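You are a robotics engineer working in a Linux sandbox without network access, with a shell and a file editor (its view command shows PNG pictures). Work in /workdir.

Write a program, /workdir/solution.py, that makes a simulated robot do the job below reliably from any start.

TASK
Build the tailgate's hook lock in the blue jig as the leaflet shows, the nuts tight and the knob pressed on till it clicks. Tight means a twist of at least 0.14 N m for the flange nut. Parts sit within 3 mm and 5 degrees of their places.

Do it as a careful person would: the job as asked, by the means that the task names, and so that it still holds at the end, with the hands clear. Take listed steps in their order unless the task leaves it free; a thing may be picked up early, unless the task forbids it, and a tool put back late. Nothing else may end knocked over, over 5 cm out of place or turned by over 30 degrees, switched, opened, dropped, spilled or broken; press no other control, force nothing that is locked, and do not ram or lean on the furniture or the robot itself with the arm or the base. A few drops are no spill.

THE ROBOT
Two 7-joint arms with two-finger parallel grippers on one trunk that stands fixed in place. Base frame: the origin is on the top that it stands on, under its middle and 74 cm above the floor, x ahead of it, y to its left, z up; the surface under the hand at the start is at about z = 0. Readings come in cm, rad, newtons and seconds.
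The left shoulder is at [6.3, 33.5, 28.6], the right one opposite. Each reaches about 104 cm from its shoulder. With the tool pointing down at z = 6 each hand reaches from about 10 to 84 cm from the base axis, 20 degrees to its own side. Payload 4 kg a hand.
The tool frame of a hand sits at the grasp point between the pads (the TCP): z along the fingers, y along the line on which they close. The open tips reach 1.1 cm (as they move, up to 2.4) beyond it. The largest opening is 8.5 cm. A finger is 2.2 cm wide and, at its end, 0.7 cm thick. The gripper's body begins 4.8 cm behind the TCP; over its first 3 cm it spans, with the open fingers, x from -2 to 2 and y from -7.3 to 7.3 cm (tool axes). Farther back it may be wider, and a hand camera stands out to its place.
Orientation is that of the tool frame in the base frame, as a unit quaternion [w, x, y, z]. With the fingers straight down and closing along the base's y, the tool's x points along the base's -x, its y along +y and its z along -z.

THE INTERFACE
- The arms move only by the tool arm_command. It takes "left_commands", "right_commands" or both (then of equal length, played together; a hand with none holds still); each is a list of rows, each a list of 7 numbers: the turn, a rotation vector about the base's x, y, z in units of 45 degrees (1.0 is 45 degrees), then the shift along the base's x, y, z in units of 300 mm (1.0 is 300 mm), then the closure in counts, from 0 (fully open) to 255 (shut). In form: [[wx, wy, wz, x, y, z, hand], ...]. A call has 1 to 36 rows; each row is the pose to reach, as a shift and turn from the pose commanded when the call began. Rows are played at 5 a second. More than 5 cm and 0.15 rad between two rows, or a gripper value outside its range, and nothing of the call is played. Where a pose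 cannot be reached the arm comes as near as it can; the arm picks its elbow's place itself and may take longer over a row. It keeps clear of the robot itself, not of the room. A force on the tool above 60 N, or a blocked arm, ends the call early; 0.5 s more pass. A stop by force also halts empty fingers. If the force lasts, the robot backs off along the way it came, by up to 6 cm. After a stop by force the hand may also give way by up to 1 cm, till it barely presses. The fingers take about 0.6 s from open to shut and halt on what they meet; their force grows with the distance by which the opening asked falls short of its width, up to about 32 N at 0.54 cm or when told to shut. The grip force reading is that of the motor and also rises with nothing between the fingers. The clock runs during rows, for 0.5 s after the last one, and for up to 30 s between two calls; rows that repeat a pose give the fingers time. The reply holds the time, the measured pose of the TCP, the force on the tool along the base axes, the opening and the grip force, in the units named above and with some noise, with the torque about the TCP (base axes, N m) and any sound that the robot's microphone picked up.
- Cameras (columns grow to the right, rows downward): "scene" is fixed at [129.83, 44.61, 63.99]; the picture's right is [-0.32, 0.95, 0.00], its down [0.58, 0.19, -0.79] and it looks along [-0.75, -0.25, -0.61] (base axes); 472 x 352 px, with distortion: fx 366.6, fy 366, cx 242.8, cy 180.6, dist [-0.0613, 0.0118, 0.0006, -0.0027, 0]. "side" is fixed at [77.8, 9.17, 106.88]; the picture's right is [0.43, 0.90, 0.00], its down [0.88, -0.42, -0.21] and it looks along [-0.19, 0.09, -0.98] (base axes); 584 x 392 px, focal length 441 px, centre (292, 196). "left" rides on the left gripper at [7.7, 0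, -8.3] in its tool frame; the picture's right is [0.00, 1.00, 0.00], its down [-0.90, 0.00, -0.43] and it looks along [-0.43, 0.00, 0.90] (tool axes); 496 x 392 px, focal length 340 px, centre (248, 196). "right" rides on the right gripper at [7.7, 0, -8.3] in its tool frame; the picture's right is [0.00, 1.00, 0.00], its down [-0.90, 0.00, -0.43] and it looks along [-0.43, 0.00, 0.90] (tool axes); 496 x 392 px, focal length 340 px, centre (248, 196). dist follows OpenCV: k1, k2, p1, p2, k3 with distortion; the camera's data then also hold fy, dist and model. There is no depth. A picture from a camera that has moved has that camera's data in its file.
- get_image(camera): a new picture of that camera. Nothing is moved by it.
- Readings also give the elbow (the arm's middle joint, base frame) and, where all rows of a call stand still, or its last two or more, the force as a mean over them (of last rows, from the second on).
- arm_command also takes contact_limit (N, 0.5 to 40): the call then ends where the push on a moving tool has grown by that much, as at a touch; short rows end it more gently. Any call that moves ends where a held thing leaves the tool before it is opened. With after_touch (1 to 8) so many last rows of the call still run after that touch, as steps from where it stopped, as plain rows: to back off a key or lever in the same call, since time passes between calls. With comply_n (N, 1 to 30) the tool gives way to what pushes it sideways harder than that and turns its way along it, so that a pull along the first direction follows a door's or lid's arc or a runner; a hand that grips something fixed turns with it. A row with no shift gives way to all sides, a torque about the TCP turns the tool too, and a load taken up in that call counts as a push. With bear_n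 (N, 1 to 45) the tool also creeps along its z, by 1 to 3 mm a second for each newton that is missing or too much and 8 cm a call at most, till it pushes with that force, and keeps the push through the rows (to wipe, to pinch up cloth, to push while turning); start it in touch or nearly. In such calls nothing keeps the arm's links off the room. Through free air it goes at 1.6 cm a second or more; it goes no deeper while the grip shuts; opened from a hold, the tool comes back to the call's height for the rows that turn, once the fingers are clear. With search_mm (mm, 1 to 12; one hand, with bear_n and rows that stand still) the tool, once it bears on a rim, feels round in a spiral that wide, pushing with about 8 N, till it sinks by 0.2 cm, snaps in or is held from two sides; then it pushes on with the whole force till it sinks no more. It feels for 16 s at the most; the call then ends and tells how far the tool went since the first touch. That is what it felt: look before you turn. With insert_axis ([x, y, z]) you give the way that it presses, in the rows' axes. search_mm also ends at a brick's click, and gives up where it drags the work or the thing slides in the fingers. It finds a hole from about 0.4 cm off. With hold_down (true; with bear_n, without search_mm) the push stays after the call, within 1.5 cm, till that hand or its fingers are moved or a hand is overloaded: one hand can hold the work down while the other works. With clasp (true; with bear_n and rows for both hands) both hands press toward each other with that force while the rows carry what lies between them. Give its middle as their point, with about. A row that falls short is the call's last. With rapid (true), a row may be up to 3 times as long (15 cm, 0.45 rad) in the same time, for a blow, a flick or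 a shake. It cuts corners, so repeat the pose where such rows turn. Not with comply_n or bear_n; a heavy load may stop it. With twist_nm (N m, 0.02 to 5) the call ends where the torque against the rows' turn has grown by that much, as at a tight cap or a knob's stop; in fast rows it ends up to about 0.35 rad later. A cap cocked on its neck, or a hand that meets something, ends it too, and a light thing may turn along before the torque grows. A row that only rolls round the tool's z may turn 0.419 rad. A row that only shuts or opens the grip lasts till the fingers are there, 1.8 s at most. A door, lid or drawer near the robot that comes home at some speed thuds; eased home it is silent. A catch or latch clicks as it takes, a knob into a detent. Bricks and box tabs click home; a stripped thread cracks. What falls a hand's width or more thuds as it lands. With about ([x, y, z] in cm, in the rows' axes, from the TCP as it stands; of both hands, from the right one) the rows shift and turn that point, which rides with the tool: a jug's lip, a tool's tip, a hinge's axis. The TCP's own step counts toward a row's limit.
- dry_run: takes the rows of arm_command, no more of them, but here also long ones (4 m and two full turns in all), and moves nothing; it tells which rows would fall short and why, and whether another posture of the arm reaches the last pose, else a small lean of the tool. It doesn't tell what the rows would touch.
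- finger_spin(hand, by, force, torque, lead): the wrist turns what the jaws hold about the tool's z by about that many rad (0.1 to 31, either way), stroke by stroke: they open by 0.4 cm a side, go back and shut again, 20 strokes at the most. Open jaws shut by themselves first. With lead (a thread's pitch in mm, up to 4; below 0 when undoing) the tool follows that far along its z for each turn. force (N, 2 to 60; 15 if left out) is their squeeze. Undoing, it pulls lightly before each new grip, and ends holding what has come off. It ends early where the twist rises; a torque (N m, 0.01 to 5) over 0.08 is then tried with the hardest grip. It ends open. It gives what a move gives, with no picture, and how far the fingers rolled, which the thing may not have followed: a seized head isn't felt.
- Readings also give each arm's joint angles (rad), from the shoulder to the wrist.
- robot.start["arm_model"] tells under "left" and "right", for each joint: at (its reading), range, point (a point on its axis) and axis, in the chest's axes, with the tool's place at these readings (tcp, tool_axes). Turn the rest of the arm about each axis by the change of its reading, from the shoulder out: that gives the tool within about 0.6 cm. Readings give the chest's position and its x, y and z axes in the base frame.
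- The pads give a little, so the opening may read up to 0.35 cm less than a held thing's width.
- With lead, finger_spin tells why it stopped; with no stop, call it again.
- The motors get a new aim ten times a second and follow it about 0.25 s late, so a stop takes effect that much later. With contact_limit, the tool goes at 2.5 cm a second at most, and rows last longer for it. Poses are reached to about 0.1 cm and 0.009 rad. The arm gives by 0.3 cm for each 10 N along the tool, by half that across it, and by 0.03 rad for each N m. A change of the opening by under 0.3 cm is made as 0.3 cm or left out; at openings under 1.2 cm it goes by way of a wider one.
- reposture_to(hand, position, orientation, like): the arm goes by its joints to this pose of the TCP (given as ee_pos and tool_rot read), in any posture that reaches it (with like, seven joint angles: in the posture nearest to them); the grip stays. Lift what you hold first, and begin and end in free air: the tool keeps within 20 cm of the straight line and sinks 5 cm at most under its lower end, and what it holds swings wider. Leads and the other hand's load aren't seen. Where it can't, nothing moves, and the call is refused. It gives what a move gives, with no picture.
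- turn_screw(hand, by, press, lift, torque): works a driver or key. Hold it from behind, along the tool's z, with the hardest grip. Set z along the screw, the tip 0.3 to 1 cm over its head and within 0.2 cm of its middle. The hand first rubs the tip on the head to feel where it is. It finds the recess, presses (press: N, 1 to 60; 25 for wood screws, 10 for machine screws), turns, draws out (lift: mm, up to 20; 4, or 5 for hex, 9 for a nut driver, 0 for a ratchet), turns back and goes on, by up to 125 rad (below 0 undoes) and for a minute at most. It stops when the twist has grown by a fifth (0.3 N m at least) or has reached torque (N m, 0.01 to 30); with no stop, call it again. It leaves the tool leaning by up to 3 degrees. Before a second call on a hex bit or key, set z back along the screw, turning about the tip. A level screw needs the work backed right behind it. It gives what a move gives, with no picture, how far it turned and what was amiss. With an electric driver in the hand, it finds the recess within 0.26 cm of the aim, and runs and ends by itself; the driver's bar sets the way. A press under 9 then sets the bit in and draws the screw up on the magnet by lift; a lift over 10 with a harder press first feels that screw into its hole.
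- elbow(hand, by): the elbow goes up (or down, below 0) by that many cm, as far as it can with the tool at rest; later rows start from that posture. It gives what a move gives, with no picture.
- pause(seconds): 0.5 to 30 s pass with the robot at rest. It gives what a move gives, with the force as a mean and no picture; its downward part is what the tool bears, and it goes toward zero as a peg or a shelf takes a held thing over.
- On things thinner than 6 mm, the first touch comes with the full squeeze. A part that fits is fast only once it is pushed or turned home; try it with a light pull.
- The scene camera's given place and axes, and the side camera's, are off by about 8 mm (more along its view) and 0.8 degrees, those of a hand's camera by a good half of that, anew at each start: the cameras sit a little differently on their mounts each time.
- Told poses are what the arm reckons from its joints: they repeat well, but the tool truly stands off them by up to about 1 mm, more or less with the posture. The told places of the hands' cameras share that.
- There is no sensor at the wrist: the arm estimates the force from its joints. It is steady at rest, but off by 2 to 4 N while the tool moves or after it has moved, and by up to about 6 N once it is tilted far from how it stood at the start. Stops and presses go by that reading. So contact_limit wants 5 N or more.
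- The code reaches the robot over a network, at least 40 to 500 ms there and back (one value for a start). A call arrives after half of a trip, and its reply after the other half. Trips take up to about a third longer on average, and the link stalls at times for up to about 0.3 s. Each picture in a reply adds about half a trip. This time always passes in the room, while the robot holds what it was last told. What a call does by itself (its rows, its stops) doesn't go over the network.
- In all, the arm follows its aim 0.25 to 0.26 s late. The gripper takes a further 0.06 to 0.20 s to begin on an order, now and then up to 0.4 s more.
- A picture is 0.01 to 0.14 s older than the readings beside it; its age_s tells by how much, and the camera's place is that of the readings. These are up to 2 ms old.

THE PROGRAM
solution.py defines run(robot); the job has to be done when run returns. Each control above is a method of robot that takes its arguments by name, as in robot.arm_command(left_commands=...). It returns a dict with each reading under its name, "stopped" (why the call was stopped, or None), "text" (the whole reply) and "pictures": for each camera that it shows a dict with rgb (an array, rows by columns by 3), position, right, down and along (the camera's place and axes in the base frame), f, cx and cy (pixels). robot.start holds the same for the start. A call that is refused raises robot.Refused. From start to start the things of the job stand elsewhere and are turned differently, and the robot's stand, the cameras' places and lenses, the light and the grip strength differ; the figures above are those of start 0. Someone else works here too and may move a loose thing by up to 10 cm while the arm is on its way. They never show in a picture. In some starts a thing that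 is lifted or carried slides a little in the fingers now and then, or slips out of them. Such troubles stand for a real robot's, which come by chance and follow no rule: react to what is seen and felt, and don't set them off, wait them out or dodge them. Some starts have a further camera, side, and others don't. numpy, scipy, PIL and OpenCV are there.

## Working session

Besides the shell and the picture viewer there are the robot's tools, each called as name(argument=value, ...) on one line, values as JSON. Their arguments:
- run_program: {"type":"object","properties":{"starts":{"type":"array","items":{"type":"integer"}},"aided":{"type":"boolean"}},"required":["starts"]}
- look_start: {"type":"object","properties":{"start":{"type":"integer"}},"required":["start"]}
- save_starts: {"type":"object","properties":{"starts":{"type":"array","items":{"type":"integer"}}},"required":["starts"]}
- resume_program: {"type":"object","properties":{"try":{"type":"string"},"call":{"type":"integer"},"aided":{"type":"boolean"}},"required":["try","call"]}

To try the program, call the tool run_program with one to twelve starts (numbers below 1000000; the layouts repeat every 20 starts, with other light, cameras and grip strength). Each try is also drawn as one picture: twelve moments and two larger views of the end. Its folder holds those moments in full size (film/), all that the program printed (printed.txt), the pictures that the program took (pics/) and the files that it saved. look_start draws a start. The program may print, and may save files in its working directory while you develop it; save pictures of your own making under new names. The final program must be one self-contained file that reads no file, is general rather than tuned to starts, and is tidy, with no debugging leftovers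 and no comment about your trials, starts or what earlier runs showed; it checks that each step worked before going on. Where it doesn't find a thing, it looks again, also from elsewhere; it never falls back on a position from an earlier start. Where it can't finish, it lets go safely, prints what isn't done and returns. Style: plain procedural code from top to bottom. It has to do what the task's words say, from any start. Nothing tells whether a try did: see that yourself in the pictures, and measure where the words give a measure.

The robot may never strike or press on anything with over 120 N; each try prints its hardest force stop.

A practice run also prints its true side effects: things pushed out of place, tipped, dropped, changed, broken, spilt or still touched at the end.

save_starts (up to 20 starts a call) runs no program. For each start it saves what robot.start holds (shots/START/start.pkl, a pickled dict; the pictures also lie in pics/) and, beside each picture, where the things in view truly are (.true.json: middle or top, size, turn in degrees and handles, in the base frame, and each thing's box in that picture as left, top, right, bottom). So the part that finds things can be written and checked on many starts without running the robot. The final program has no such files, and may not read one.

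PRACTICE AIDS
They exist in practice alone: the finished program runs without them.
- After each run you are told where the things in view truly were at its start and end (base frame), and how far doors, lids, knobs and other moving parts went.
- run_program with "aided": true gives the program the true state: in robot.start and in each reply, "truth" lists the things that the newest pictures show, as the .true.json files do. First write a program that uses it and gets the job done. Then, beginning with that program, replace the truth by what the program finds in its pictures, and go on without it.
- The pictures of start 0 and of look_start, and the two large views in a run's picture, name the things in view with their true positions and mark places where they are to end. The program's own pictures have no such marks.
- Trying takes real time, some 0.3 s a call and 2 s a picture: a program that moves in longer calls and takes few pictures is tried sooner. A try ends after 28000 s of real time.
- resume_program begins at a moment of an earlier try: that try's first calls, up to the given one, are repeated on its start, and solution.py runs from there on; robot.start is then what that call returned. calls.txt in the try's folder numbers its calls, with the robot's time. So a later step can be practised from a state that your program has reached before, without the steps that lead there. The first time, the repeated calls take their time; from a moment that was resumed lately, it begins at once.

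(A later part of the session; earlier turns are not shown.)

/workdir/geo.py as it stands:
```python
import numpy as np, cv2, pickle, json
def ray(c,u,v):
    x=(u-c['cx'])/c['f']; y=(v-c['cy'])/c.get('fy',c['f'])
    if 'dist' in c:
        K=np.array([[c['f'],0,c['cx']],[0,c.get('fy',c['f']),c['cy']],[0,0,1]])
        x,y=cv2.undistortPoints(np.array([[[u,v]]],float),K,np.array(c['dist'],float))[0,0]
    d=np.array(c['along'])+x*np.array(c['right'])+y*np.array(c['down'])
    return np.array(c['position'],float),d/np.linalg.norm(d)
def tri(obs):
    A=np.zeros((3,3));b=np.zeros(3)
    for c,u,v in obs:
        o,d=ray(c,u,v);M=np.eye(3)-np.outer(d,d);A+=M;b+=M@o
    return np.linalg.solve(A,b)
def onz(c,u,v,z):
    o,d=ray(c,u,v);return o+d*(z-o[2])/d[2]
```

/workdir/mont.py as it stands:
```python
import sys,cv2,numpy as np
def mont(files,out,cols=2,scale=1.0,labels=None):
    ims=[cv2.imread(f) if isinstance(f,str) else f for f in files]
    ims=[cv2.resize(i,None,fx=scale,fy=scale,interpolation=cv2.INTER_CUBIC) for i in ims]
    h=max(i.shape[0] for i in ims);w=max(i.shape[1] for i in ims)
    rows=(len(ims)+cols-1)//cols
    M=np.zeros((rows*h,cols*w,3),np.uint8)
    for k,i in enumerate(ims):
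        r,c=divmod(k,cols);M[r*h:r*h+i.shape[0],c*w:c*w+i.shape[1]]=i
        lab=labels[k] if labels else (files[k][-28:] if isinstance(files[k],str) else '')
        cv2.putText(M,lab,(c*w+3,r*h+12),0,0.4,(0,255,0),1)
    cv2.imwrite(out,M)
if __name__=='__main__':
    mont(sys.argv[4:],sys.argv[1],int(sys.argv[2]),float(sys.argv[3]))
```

run_program(starts=[12,15], aided=true)

```text
start 12: the program ran to its end; ended at 107 s after 51 calls; force stops 0; side effects: none; picture: runs/005_start12/film.png
truly, at the start (base frame, cm): back plate middle [14.2, 0.6, 2.8], turned -62.0 degrees; lock hook middle [22.8, -28.0, 0.5], turned 33.0 degrees; lock lever middle [31.6, -7.0, 1.4], turned 60.0 degrees; link bar middle [37.8, -31.1, 0.4], turned 81.0 degrees; pivot bush middle [53.5, -26.1, 1.7], turned -173.0 degrees; thrust washer middle [49.0, -31.5, 1.4], turned 0.0 degrees; spacer collar middle [98.9, -7.8, 0.9], turned -48.0 degrees; link pin middle [72.5, -33.0, 3.9], turned 0.0 degrees; pivot bush middle [76.8, -28.0, 1.7], turned -122.0 degrees; thrust washer middle [54.8, -31.0, 1.4], turned 1.0 degrees; spacer collar middle [79.8, -23.5, 0.9], turned 58.0 degrees; link pin middle [78.0, -33.0, 3.9], turned 0.0 degrees; rubber buffer middle [60.9, -1.3, 1.7], turned 156.0 degrees; cover plate middle [85.5, -8.3, 1.2], turned -118.0 degrees; safety pin middle [65.2, -30.2, 0.8], turned -153.0 degrees; flange nut middle [70.8, -10.3, 0.7], turned 91.0 degrees
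truly, at the end (base frame, cm): back plate middle [14.2, 0.6, 2.8], turned -62.0 degrees; lock hook middle [22.8, -28.0, 0.5], turned 33.0 degrees; lock lever middle [31.6, -7.0, 1.4], turned 60.0 degrees; link bar middle [37.8, -31.1, 0.4], turned 81.0 degrees; pivot bush middle [53.5, -26.1, 1.7], turned -173.0 degrees; thrust washer middle [49.0, -31.5, 1.4], turned 0.0 degrees; spacer collar middle [98.9, -7.8, 0.9], turned -48.0 degrees; link pin middle [72.5, -33.0, 3.9], turned 0.0 degrees; pivot bush middle [76.8, -28.0, 1.7], turned -122.0 degrees; thrust washer middle [54.8, -31.0, 1.4], turned 1.0 degrees; spacer collar middle [79.8, -23.5, 0.9], turned 58.0 degrees; link pin middle [78.0, -33.0, 3.9], turned 0.0 degrees; rubber buffer middle [60.9, -1.3, 1.7], turned 156.0 degrees; cover plate middle [85.5, -8.3, 1.2], turned -118.0 degrees; safety pin middle [65.2, -30.2, 0.8], turned -153.0 degrees; flange nut middle [70.8, -10.3, 0.7], turned 91.0 degrees
19 50.05628418922424

start 15: the program ran to its end; ended at 97 s after 41 calls; force stops 0; side effects: none; picture: runs/005_start15/film.png
truly, at the start (base frame, cm): back plate middle [78.0, 7.3, 2.8], turned -9.0 degrees; lock hook middle [73.8, 22.9, 0.5], turned -122.0 degrees; lock lever middle [90.8, 24.2, 1.4], turned -116.0 degrees; link bar middle [55.6, 36.1, 0.4], turned -11.0 degrees; pivot bush middle [28.4, 20.7, 1.7], turned 42.0 degrees; thrust washer middle [51.0, 31.5, 1.4], turned 180.0 degrees; spacer collar middle [8.7, 0.8, 0.9], turned -164.0 degrees; link pin middle [27.5, 33.0, 3.9], turned 180.0 degrees; pivot bush middle [11.7, 25.3, 1.7], turned 43.0 degrees; thrust washer middle [45.0, 31.5, 1.4], turned 180.0 degrees; spacer collar middle [23.5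, -4.5, 0.9], turned -169.0 degrees; link pin middle [22.0, 33.0, 3.9], turned -180.0 degrees; rubber buffer middle [57.1, 27.6, 1.7], turned -8.0 degrees; cover plate middle [22.8, 7.6, 1.2], turned -178.0 degrees; safety pin middle [30.6, 27.6, 0.8], turned -102.0 degrees; flange nut middle [39.8, 25.8, 0.7], turned -52.0 degrees
truly, at the end (base frame, cm): back plate middle [78.0, 7.3, 2.8], turned -9.0 degrees; lock hook middle [73.8, 22.9, 0.5], turned -122.0 degrees; lock lever middle [90.8, 24.2, 1.4], turned -116.0 degrees; link bar middle [55.6, 36.1, 0.4], turned -11.0 degrees; pivot bush middle [28.4, 20.7, 1.7], turned 42.0 degrees; thrust washer middle [51.0, 31.5, 1.4], turned 180.0 degrees; spacer collar middle [8.7, 0.8, 0.9], turned -164.0 degrees; link pin middle [27.5, 33.0, 3.9], turned 180.0 degrees; pivot bush middle [11.7, 25.3, 1.7], turned 43.0 degrees; thrust washer middle [45.0, 31.5, 1.4], turned 180.0 degrees; spacer collar middle [23.5, -4.5, 0.9], turned -169.0 degrees; link pin middle [22.0, 33.0, 3.9], turned -180.0 degrees; rubber buffer middle [57.1, 27.6, 1.7], turned -8.0 degrees; cover plate middle [22.8, 7.6, 1.2], turned -178.0 degrees; safety pin middle [30.6, 27.6, 0.8], turned -102.0 degrees; flange nut middle [39.8, 25.8, 0.7], turned -52.0 degrees
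15 43.12680625915527
```

View /workdir/v/a.png

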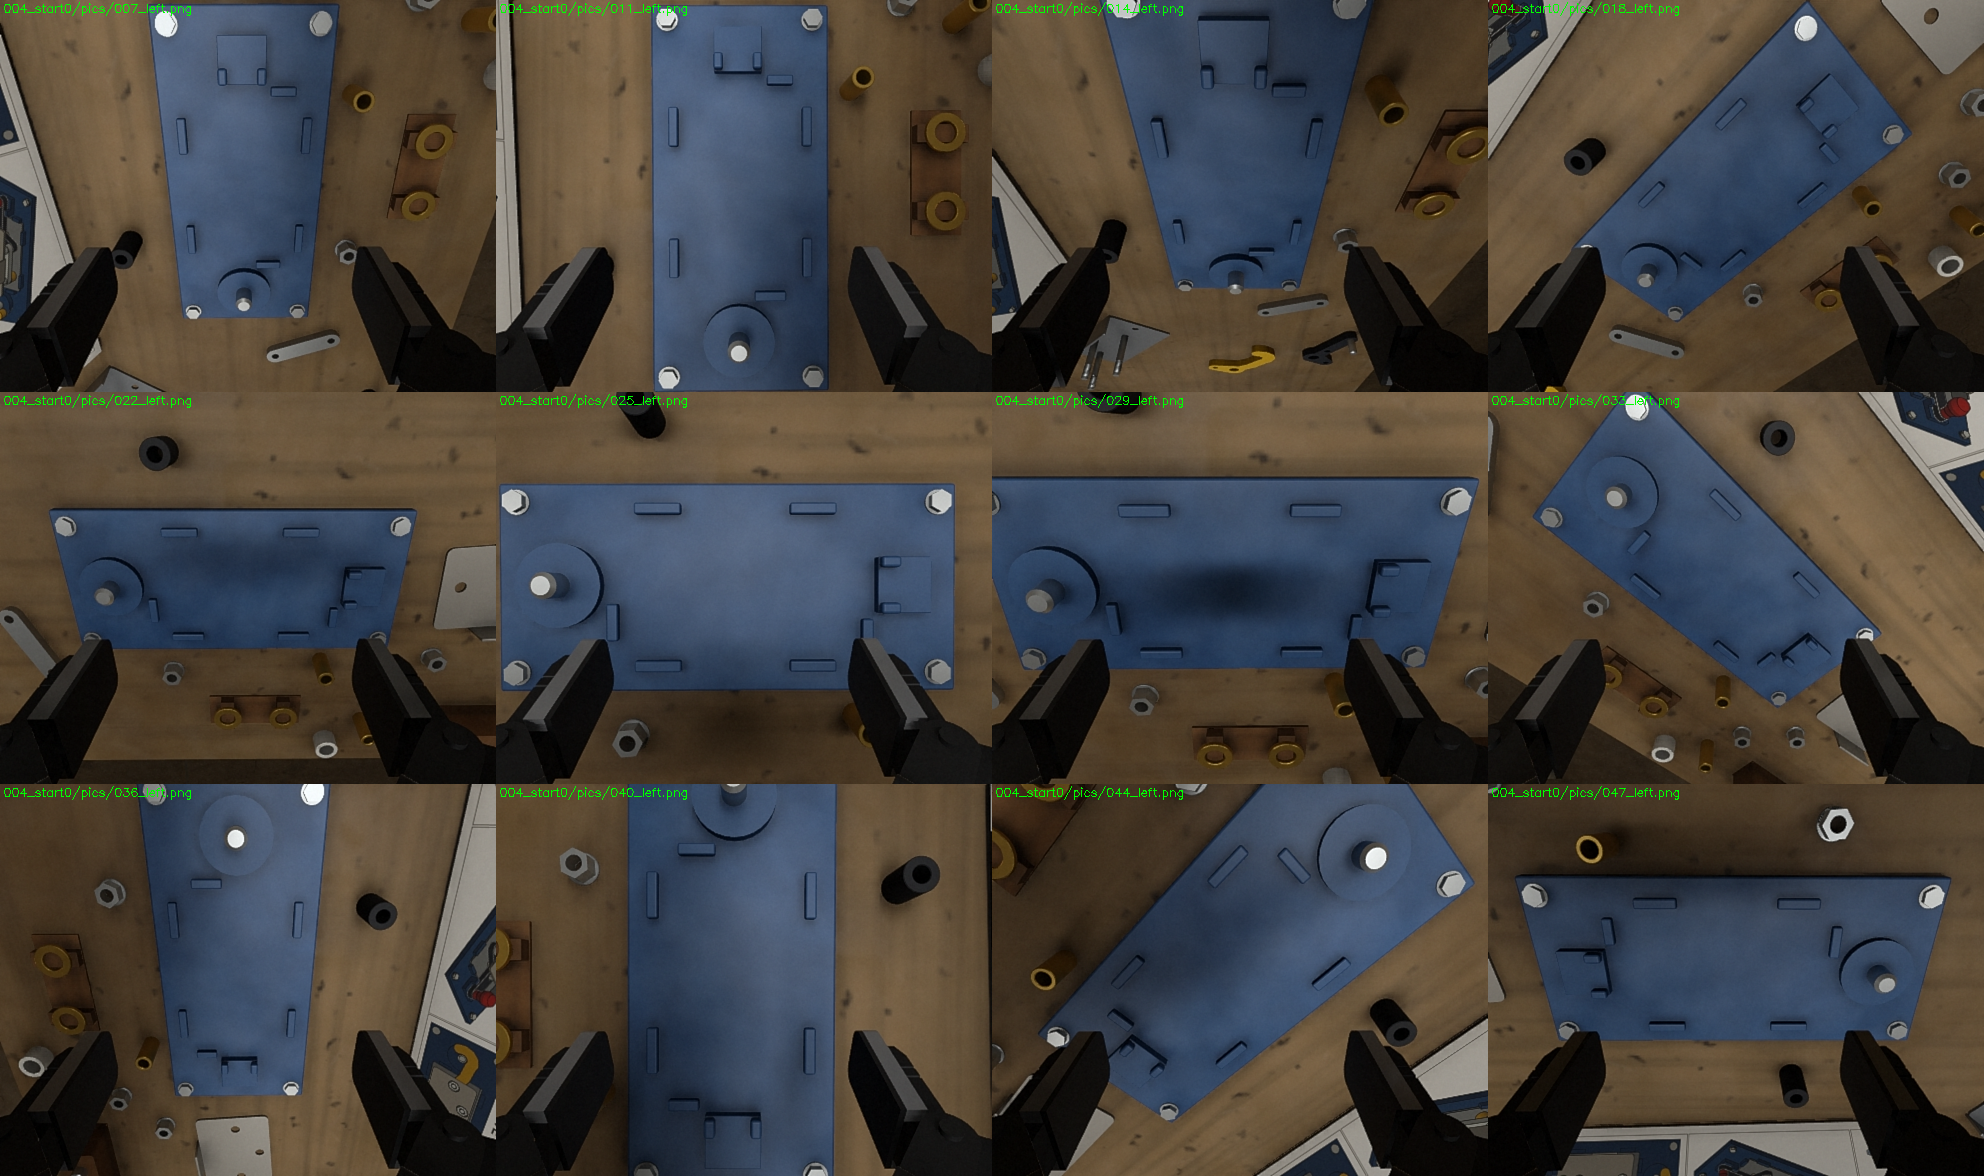

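```bash
ls /workdir/runs
```

```text
002_start0
003_start0
004_start0
005_start12
005_start15
```

```bash
cd /workdir; cat >> geo.py <<'E'
def proj(c,P):
    d=P-np.array(c['position']);z=d@np.array(c['along']);x=d@np.array(c['right'])/z;y=d@np.array(c['down'])/z
    if 'dist' in c:
        k1,k2,p1,p2,k3=c['dist'];r=x*x+y*y;s=1+k1*r+k2*r*r+k3*r**3
        x,y=x*s+2*p1*x*y+p2*(r+2*x*x),y*s+p1*(r+2*y*y)+2*p2*x*y
    return np.stack([c['cx']+c['f']*x,c['cy']+c.get('fy',c['f'])*y],-1)
def ortho(c,x0,x1,y0,y1,z,res):
    X,Y=np.meshgrid(np.arange(x0,x1,res),np.arange(y1,y0,-res));uv=proj(c,np.stack([X,Y,X*0+z],-1)).astype(np.float32)
    return cv2.remap(c['rgb'][...,::-1].copy(),uv[...,0],uv[...,1],cv2.INTER_CUBIC)
E
python3 - <<'E'
from geo import *
from mont import mont
ims=[]
for s in range(20):
    p=pickle.load(open(f'shots/{s}/start.pkl','rb'))['pictures']
    i=cv2.convertScaleAbs(ortho(p['side'],-15,115,-45,45,0,.27),alpha=1.3)
    for x in range(0,101,10):
        for y in range(-40,41,10): cv2.circle(i,(int((x+15)/.27),int((45-y)/.27)),1,(0,255,255) if x%50 or y else (0,0,255),-1)
    ims.append(i)
mont(ims,'v/a.png',4,1,[str(s) for s in range(20)])
E
```

```text
(no output)
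```

View /workdir/v/a.png

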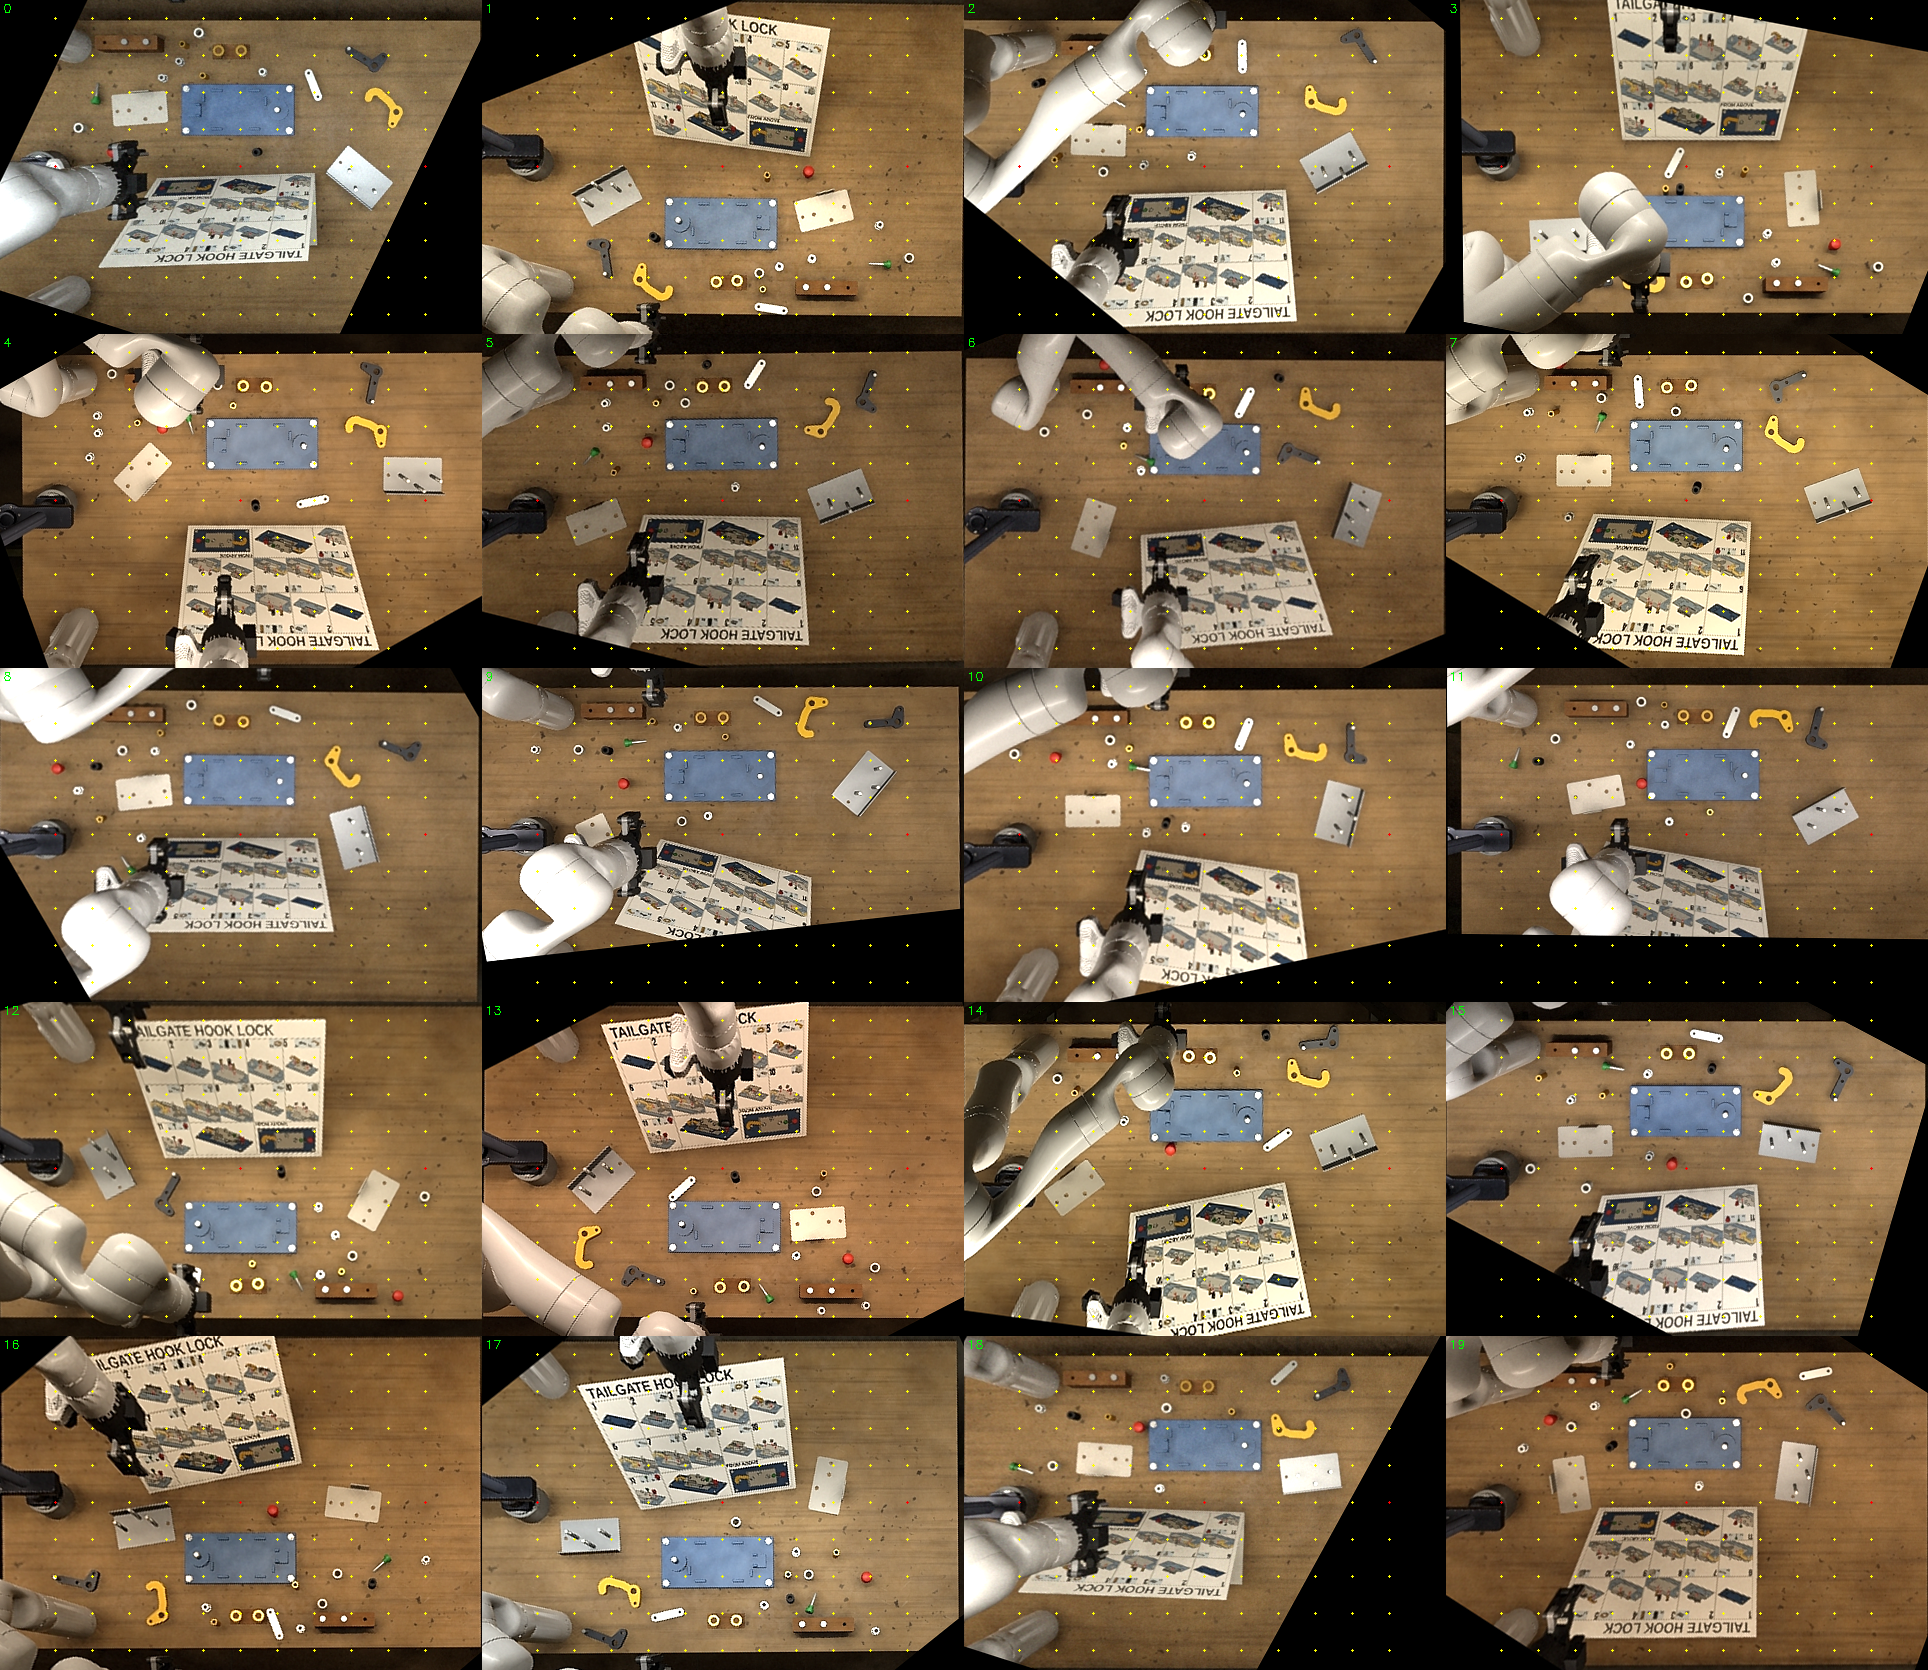

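```bash
cd /workdir; python3 - <<'E'
from geo import *
from mont import mont
import glob
for s in range(20):
    d={}
    for f in glob.glob(f'/workdir/shots/{s}/pics/*.true.json'):
        for t in json.load(open(f))['things']: d[(t['name'],tuple(t['centre']))]=t
    for t in d.values():
        n=t['name']
        if (n=='safety pin' and (t['tilt']!=81 or t['centre'][2]!=.8)) or (n!='safety pin' and t['tilt']) or (n not in('safety pin','link pin','thrust washer') and t['foot_top_z'][0]): print(s,n,t['centre'],t['tilt'],t['foot_top_z'])
ims=[];L=[]
for s,x,y in [(6,35,13),(10,34,19),(11,38,14),(16,64,-23),(16,57,-33),(14,41,6),(18,33,20),(13,39,-7),(1,64,-36),(13,80,-35),(6,24,35),(12,65,-30)]:
    p=pickle.load(open(f'shots/{s}/start.pkl','rb'))['pictures']
    for c in ('side','scene'):
        u,v=proj(p[c],np.array([x,y,1.])).astype(int)
        i=cv2.copyMakeBorder(p[c]['rgb'][...,::-1],40,40,40,40,0)[v+10:v+70,u+5:u+75]
        ims.append(cv2.convertScaleAbs(i,alpha=1.4));L.append(f'{s} {c}')
mont(ims,'v/a.png',6,4,L)
E
```

```text
6 safety pin [33.7, 13.3, 1.3] 69 [-1.2, 3.8]
10 safety pin [32.8, 19.5, 1.3] 94 [-0.2, 2.7]
```

View /workdir/v/a.png

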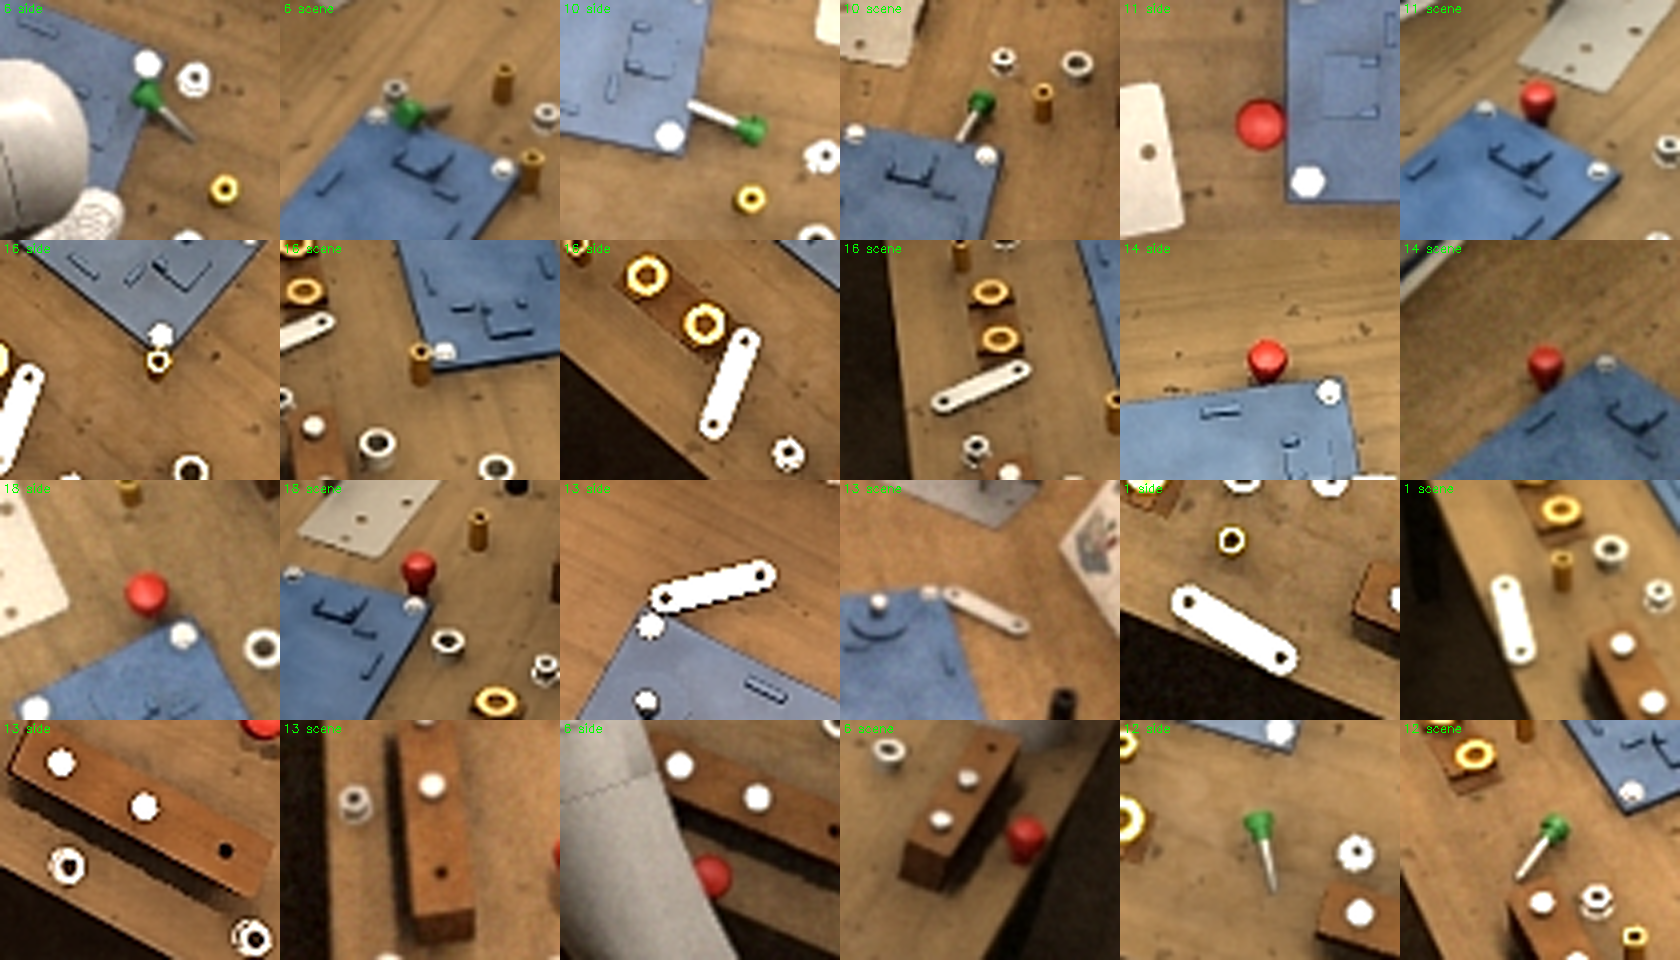

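```bash
cd /workdir; cat > vis0.py <<'E'
import cv2, numpy as np
from scipy.spatial import ConvexHull
from scipy.spatial.transform import Rotation
def rot(v): return Rotation.from_rotvec(v).as_matrix()
def frame(p=(0,0,0),R=None):
    T=np.eye(4);T[:3,3]=p
    if R is not None:T[:3,:3]=R
    return T
def flat(x,y,z,yaw): return frame((x,y,z),rot([0,0,yaw]))
def apply(T,P): return np.asarray(P,float)@T[:3,:3].T+T[:3,3]
inv=np.linalg.inv
def ring(x,y,r,z,n=24,ph=0):
    a=np.arange(n)*2*np.pi/n+ph
    return np.c_[x+r*np.cos(a),y+r*np.sin(a),np.full(n,z)]
def lathe(x,y,prof,n=24): return np.vstack([ring(x,y,r,z,n) for r,z in prof])
def box(x0,x1,y0,y1,z0,z1): return np.array([[x,y,z] for x in(x0,x1) for y in(y0,y1) for z in(z0,z1)],float)
def slab(discs,z0,z1): return np.vstack([ring(x,y,r,z) for x,y,r in discs for z in(z0,z1)])
def model(pieces,rims=(),step=.25):
    planes=[];P=[];T=[];N1=[];N2=[];own=[]
    for k,pts in enumerate(pieces):
        h=ConvexHull(pts);planes.append(np.unique(h.equations.round(5),axis=0))
        for f,(tri,nb) in enumerate(zip(h.simplices,h.neighbors)):
            for j in range(3):
                n1,n2=h.equations[f,:3],h.equations[nb[j],:3]
                if nb[j]<f or n1@n2>.9999:continue
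                a,b=pts[tri[j-1]],pts[tri[j-2]];L=np.linalg.norm(b-a);n=max(1,round(L/step))
                for s in (np.arange(n)+.5)/n:
                    P.append(a+s*(b-a));T.append((b-a)/L);N1.append(n1);N2.append(n2);own.append(k)
    P,T,N1,N2,own=map(np.array,(P,T,N1,N2,own))
    keep=np.ones(len(P),bool)
    for k,pl in enumerate(planes):
        ins=lambda Q:(Q@pl[:,:3].T+pl[:,3]).max(1)<0
        keep&=~((own!=k)&(ins(P+.03*N1-.01*N2*0-.005*(N2-N1*np.sum(N1*N2,1)[:,None]))&(np.abs(N1[:,2])<.95)|ins(P+.03*N2-.005*(N1-N2*np.sum(N1*N2,1)[:,None]))&(np.abs(N2[:,2])<.95)))
    P,T,N1,N2=P[keep],T[keep],N1[keep],N2[keep]
    for x,y,r,z in rims:
        c=ring(0,0,1,0,max(12,int(2*np.pi*r/step)))
        P=np.r_[P,c*r+[x,y,z]];T=np.r_[T,np.cross([0,0,1],c)];N1=np.r_[N1,c*0+[0,0,1]];N2=np.r_[N2,-c]
    return dict(planes=planes,P=P,T=T,N1=N1,N2=N2,sharp=np.sum(N1*N2,1)<.8,pieces=pieces)
def hidden(planes,P,eye):
    out=np.zeros(len(P),bool)
    for pl in planes:
        a=P@pl[:,:3].T+pl[:,3]+.015;b=pl[:,:3]@eye+pl[:,3]+.015
        with np.errstate(all='ignore'):t=a/(a-b)
        out|=(~((a>0)&(b>0)).any(1))&(np.where(a>0,t,0).max(1)<np.where(b>0,t,1).min(1))
    return out
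def outline(m,T,eye):
    e=apply(inv(T),eye);v=e-m['P'];f1=np.sum(v*m['N1'],1)>0;f2=np.sum(v*m['N2'],1)>0
    i=np.flatnonzero((f1!=f2)|(f1&m['sharp']));i=i[~hidden(m['planes'],m['P'][i],e)]
    return apply(T,m['P'][i]),m['T'][i]@T[:3,:3].T,i
def prep(pic,fix=np.eye(4)):
    told=frame(pic['position'],Rotation.from_matrix(np.c_[pic['right'],pic['down'],pic['along']]).as_matrix())
    img=cv2.GaussianBlur(pic['rgb'].astype(np.float32),(0,0),.6)
    return dict(told=told,cam=told@fix,f=pic['f'],c=np.array([pic['cx'],pic['cy']])-.5,img=img,rgb=pic['rgb'])
def project(v,P):
    Q=apply(inv(v['cam']),P);return Q[...,:2]/Q[...,2:]*v['f']+v['c']
def sample(img,uv): 
    return cv2.remap(img,uv[...,0].astype(np.float32),uv[...,1].astype(np.float32),cv2.INTER_CUBIC,borderMode=cv2.BORDER_REPLICATE)
FING=np.zeros((392,496),np.uint8)
cv2.fillPoly(FING,[np.array([[0,300],[75,240],[122,238],[128,300],[75,392],[0,392]]),np.array([[496,320],[400,240],[345,238],[342,300],[405,392],[496,392]])],1)
def measure(v,P,T,reach):
    uv=project(v,P);t=project(v,P+.01*T)-uv;t/=np.linalg.norm(t,axis=1)[:,None]+1e-9;n=np.c_[-t[:,1],t[:,0]]
    s=np.arange(-reach-1.5,reach+1.6,.5)
    prof=sum(sample(v['img'],uv[:,None]+s[None,:,None]*n[:,None]+k*t[:,None]) for k in(-1,0,1))/3
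    d=prof[:,2:]-prof[:,:-2];lev=prof.mean((1,2))[:,None]
    g=np.sqrt(d.mean(2)**2+4*((d-d.mean(2,keepdims=True))**2).mean(2))/(lev+25)
    pk=(g[:,1:-1]>=g[:,:-2])&(g[:,1:-1]>g[:,2:]);ss=s[2:-2]
    j=np.argmax(pk*np.minimum(g[:,1:-1],.15)*np.exp(-.5*(ss/reach)**2*2),1);i=np.arange(len(P))
    a,b,c=g[i,j],g[i,j+1],g[i,j+2];off=ss[j]+.25*(a-c)/np.minimum(a-2*b+c,-1e-9)
    ok=pk[i,j]&(b>.025)&(uv>3).all(1)&(uv<[492,388]).all(1)
    q=np.clip(uv,0,[495,391]).astype(int);ok&=FING[q[:,1],q[:,0]]==0
    Q=apply(inv(v['cam']),P);G=np.c_[n,-np.sum(n*Q[:,:2],1)/Q[:,2]]*v['f']/Q[:,2:]
    return np.where(ok,off,0),G@v['cam'][:3,:3].T,ok*np.minimum(b/.08,1),uv,n
def twist(d): return frame(d[:3],rot(d[3:]))
def draw(v,ms,s=2,crop=None,gain=1.4):
    im=cv2.resize(cv2.convertScaleAbs(v['rgb'][...,::-1],alpha=gain),None,fx=s,fy=s,interpolation=cv2.INTER_CUBIC)
    for m,T in ms:
        P,_,_=outline(m,T,v['cam'][:3,3])
        for u in (project(v,P)+.5)*s-.5: cv2.circle(im,(int(u[0]*8),int(u[1]*8)),6,(0,0,255),-1,cv2.LINE_AA,3)
    if crop is not None:
        u=project(v,np.array(crop[0],float));w=crop[1];x,y=int(np.clip(u[0]-w,0,496-2*w)),int(np.clip(u[1]-w,0,392-2*w));im=im[y*s:(y+2*w)*s,x*s:(x+2*w)*s]
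    return im
def ortho(v,T,x0,x1,y0,y1,z,res):
    X,Y=np.meshgrid(np.arange(x0,x1,res),np.arange(y1,y0,-res))
    return sample(v['rgb'][...,::-1].copy(),project(v,apply(T,np.stack([X,Y,X*0+z],-1))))
E
cat > cal0.py <<'E'
from vis0 import *
import pickle
from scipy.optimize import least_squares
def jigm(a): 
    L,W,H=a; return model([box(-L/2,L/2,-W/2,W/2,0,H)],step=.5)
def calib(pics,J,m,free_z=False,reaches=(14,8,5,3,2,2,2)):
    V=[prep(p) for p in pics];fix=np.eye(4)
    for reach in reaches:
        A=[];b=[];w=[];idx=[]
        for k,v in enumerate(V):
            v['cam']=v['told']@fix;P,T,i=outline(m,J,v['cam'][:3,3]);s=P[:,2]>.3;P,T=P[s],T[s]
            off,G,ww,_,_=measure(v,P,T,reach);C=v['cam']
            A.append(np.c_[G,np.cross(P-J[:3,3],G),-G@C[:3,:3],-np.cross(P-C[:3,3],G)@C[:3,:3]]);b.append(off);w.append(ww);idx.append(off*0+k)
        A,b,w,idx=map(np.concatenate,(A,b,w,idx));fr=[0,1,5,6,7,8,9,10,11]+([2] if free_z else [])
        d=np.zeros(12)
        for it in range(8):
            ww=w/(1+((b-A@d)/max(.5,reach/5))**2);d[fr]=np.linalg.solve((A[:,fr].T*ww)@A[:,fr]+1e-3*np.eye(len(fr)),(A[:,fr].T*ww)@b)
        J=frame(J[:3,3]+d[:3],rot(d[3:6])@J[:3,:3]);fix=fix@twist(d[6:])
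    r=b-A@d
    for v in V:v['cam']=v['told']@fix
    return fix,J,V,[round(float(np.sqrt(np.average(np.minimum(r[idx==k]**2,1),weights=w[idx==k]))),2) for k in range(len(V))]
if __name__=='__main__':
  for run,J0 in (('004_start0',flat(49.7,15.5,0,np.pi)),('005_start12',flat(50,-15.5,0,0)),('005_start15',flat(50,15.5,0,np.pi))):
    pics=[p for p in pickle.load(open(f'runs/{run}/pics.pkl','rb')) if p['tag']=='jig']
    for a in [(30,13.6,.8),(30,13.6,1.),(30.2,13.8,1.),(30.4,14,1.),(30.4,13.6,1.)]:
        fix,J,V,r=calib(pics,J0,jigm(a),True)
        print(run,a,J[:3,3].round(3),np.arctan2(J[1,0],J[0,0]).round(4),fix[:3,3].round(3),Rotation.from_matrix(fix[:3,:3]).as_rotvec().round(4),np.mean(r).round(3))
E
python3 cal0.py
```

```text
004_start0 (30, 13.6, 0.8) [49.938 15.758  0.148] -3.1403 [ 0.431  0.237 -0.317] [-0.0063  0.0056  0.0017] 0.377
004_start0 (30, 13.6, 1.0) [49.938 15.759 -0.053] -3.1401 [ 0.431  0.237 -0.316] [-0.0062  0.0056  0.0015] 0.378
004_start0 (30.2, 13.8, 1.0) [49.935 15.776 -0.097] 3.141 [ 0.423  0.223 -0.512] [-0.0069  0.0057  0.003 ] 0.376
004_start0 (30.4, 14, 1.0) [49.944 15.767 -0.25 ] 3.1365 [ 0.483  0.269 -0.652] [-0.0048  0.0034  0.0071] 0.536
004_start0 (30.4, 13.6, 1.0) [50.184 15.767 -0.073] 3.1408 [ 0.406  0.204 -0.237] [-0.0073  0.0062  0.0037] 0.347
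005_start12 (30, 13.6, 0.8) [ 50.013 -15.943   0.403] -0.0024 [ 0.197 -0.189 -0.444] [ 0.008  -0.0155 -0.0014] 0.472
005_start12 (30, 13.6, 1.0) [ 50.018 -15.92    0.296] 0.0116 [-0.302 -0.23  -0.52 ] [ 0.0057 -0.0006 -0.0138] 0.425
005_start12 (30.2, 13.8, 1.0) [ 50.025 -15.937   0.163] 0.0083 [-0.233 -0.337 -0.645] [ 0.004  -0.0029 -0.0105] 0.432
005_start12 (30.4, 14, 1.0) [ 49.988 -15.972   0.126] -0.0402 [ 0.384  0.17  -0.869] [ 0.0178 -0.0229  0.0347] 0.498
005_start12 (30.4, 13.6, 1.0) [ 49.993 -15.957   0.319] -0.0025 [ 0.013  0.099 -0.844] [ 0.0165 -0.0109 -0.0021] 0.58
005_start15 (30, 13.6, 0.8) [50.105 15.651  0.278] 3.1338 [-0.169 -0.161 -0.198] [0.0067 0.0084 0.0092] 0.33
005_start15 (30, 13.6, 1.0) [50.105 15.65   0.079] 3.1333 [-0.161 -0.16  -0.198] [0.0067 0.0082 0.0096] 0.335
005_start15 (30.2, 13.8, 1.0) [50.107 15.642  0.081] 3.1323 [-0.048 -0.276 -0.442] [0.0031 0.005  0.0111] 0.337
005_start15 (30.4, 14, 1.0) [50.082 15.677  0.067] -3.1099 [-0.618  0.269 -0.699] [ 0.0175  0.0231 -0.0261] 0.54
005_start15 (30.4, 13.6, 1.0) [50.101 15.654  0.296] 3.0933 [ 0.432  0.466 -0.686] [ 0.0233 -0.0114  0.0458] 0.635
```

```bash
cd /workdir; cat > t.py <<'E'
from cal0 import *
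from mont import mont
pics=[p for p in pickle.load(open(f'runs/004_start0/pics.pkl','rb')) if p['tag']=='jig']
m=jigm((30,13.6,1));fix,J,V,r=calib(pics,flat(49.9,15.7,0,np.pi),m,True)
print(r)
for k,v in enumerate(V):
    P,T,i=outline(m,J,v['cam'][:3,3]);s=P[:,2]>.3;P,T=P[s],T[s]
    off,G,w,_,_=measure(v,P,T,6);L=apply(inv(J),P);Gl=G@J[:3,:3]
    o=[]
    for ax,val in ((0,-15),(0,15),(1,-6.8),(1,6.8)):
        s=(np.abs(L[:,ax]-val)<.01)&(w>0)&(L[:,2]>.99)
        o.append(round(val+np.median(off[s]/Gl[s,ax]),2) if s.sum()>3 else None)
    print(k,[float(x) if x else x for x in o])
def grid(im,x0,y1,res,d=1):
    for x in np.arange(np.ceil(x0),x0+im.shape[1]*res,d):
        for y in np.arange(np.floor(y1),y1-im.shape[0]*res,-d): cv2.circle(im,(round((x-x0)/res),round((y1-y)/res)),1,(0,255,255) if x%5 or y%5 else (0,0,255),-1)
    return im
mont([grid(cv2.convertScaleAbs(ortho(V[k],J,-16,16,-8,8,1,.02),alpha=1.5),-16,8,.02) for k in (5,12)],'v/a.png',1)
E
python3 t.py
```

```text
[0.35, 0.37, 0.48, 0.52, 0.25, 0.28, 0.34, 0.36, 0.33, 0.44, 0.33, 0.44, 0.39, 0.39]
0 [-15.0, 15.0, -6.84, 6.8]
1 [None, 14.99, -6.78, 6.81]
2 [-15.03, None, -6.85, 6.8]
3 [-14.96, 15.0, -6.82, 6.87]
4 [-14.96, 14.99, -6.8, 6.82]
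5 [-14.99, 14.97, -6.82, 6.81]
6 [-14.96, 14.98, -6.82, 6.82]
7 [-14.97, 14.94, -6.8, 6.76]
8 [None, 14.95, -6.83, 6.82]
9 [None, None, -6.83, 6.83]
10 [-15.01, 14.99, -6.77, 6.8]
11 [-14.98, 15.03, -6.79, 6.79]
12 [-14.99, 14.99, -6.78, 6.82]
13 [None, 14.98, -6.83, 6.81]
```

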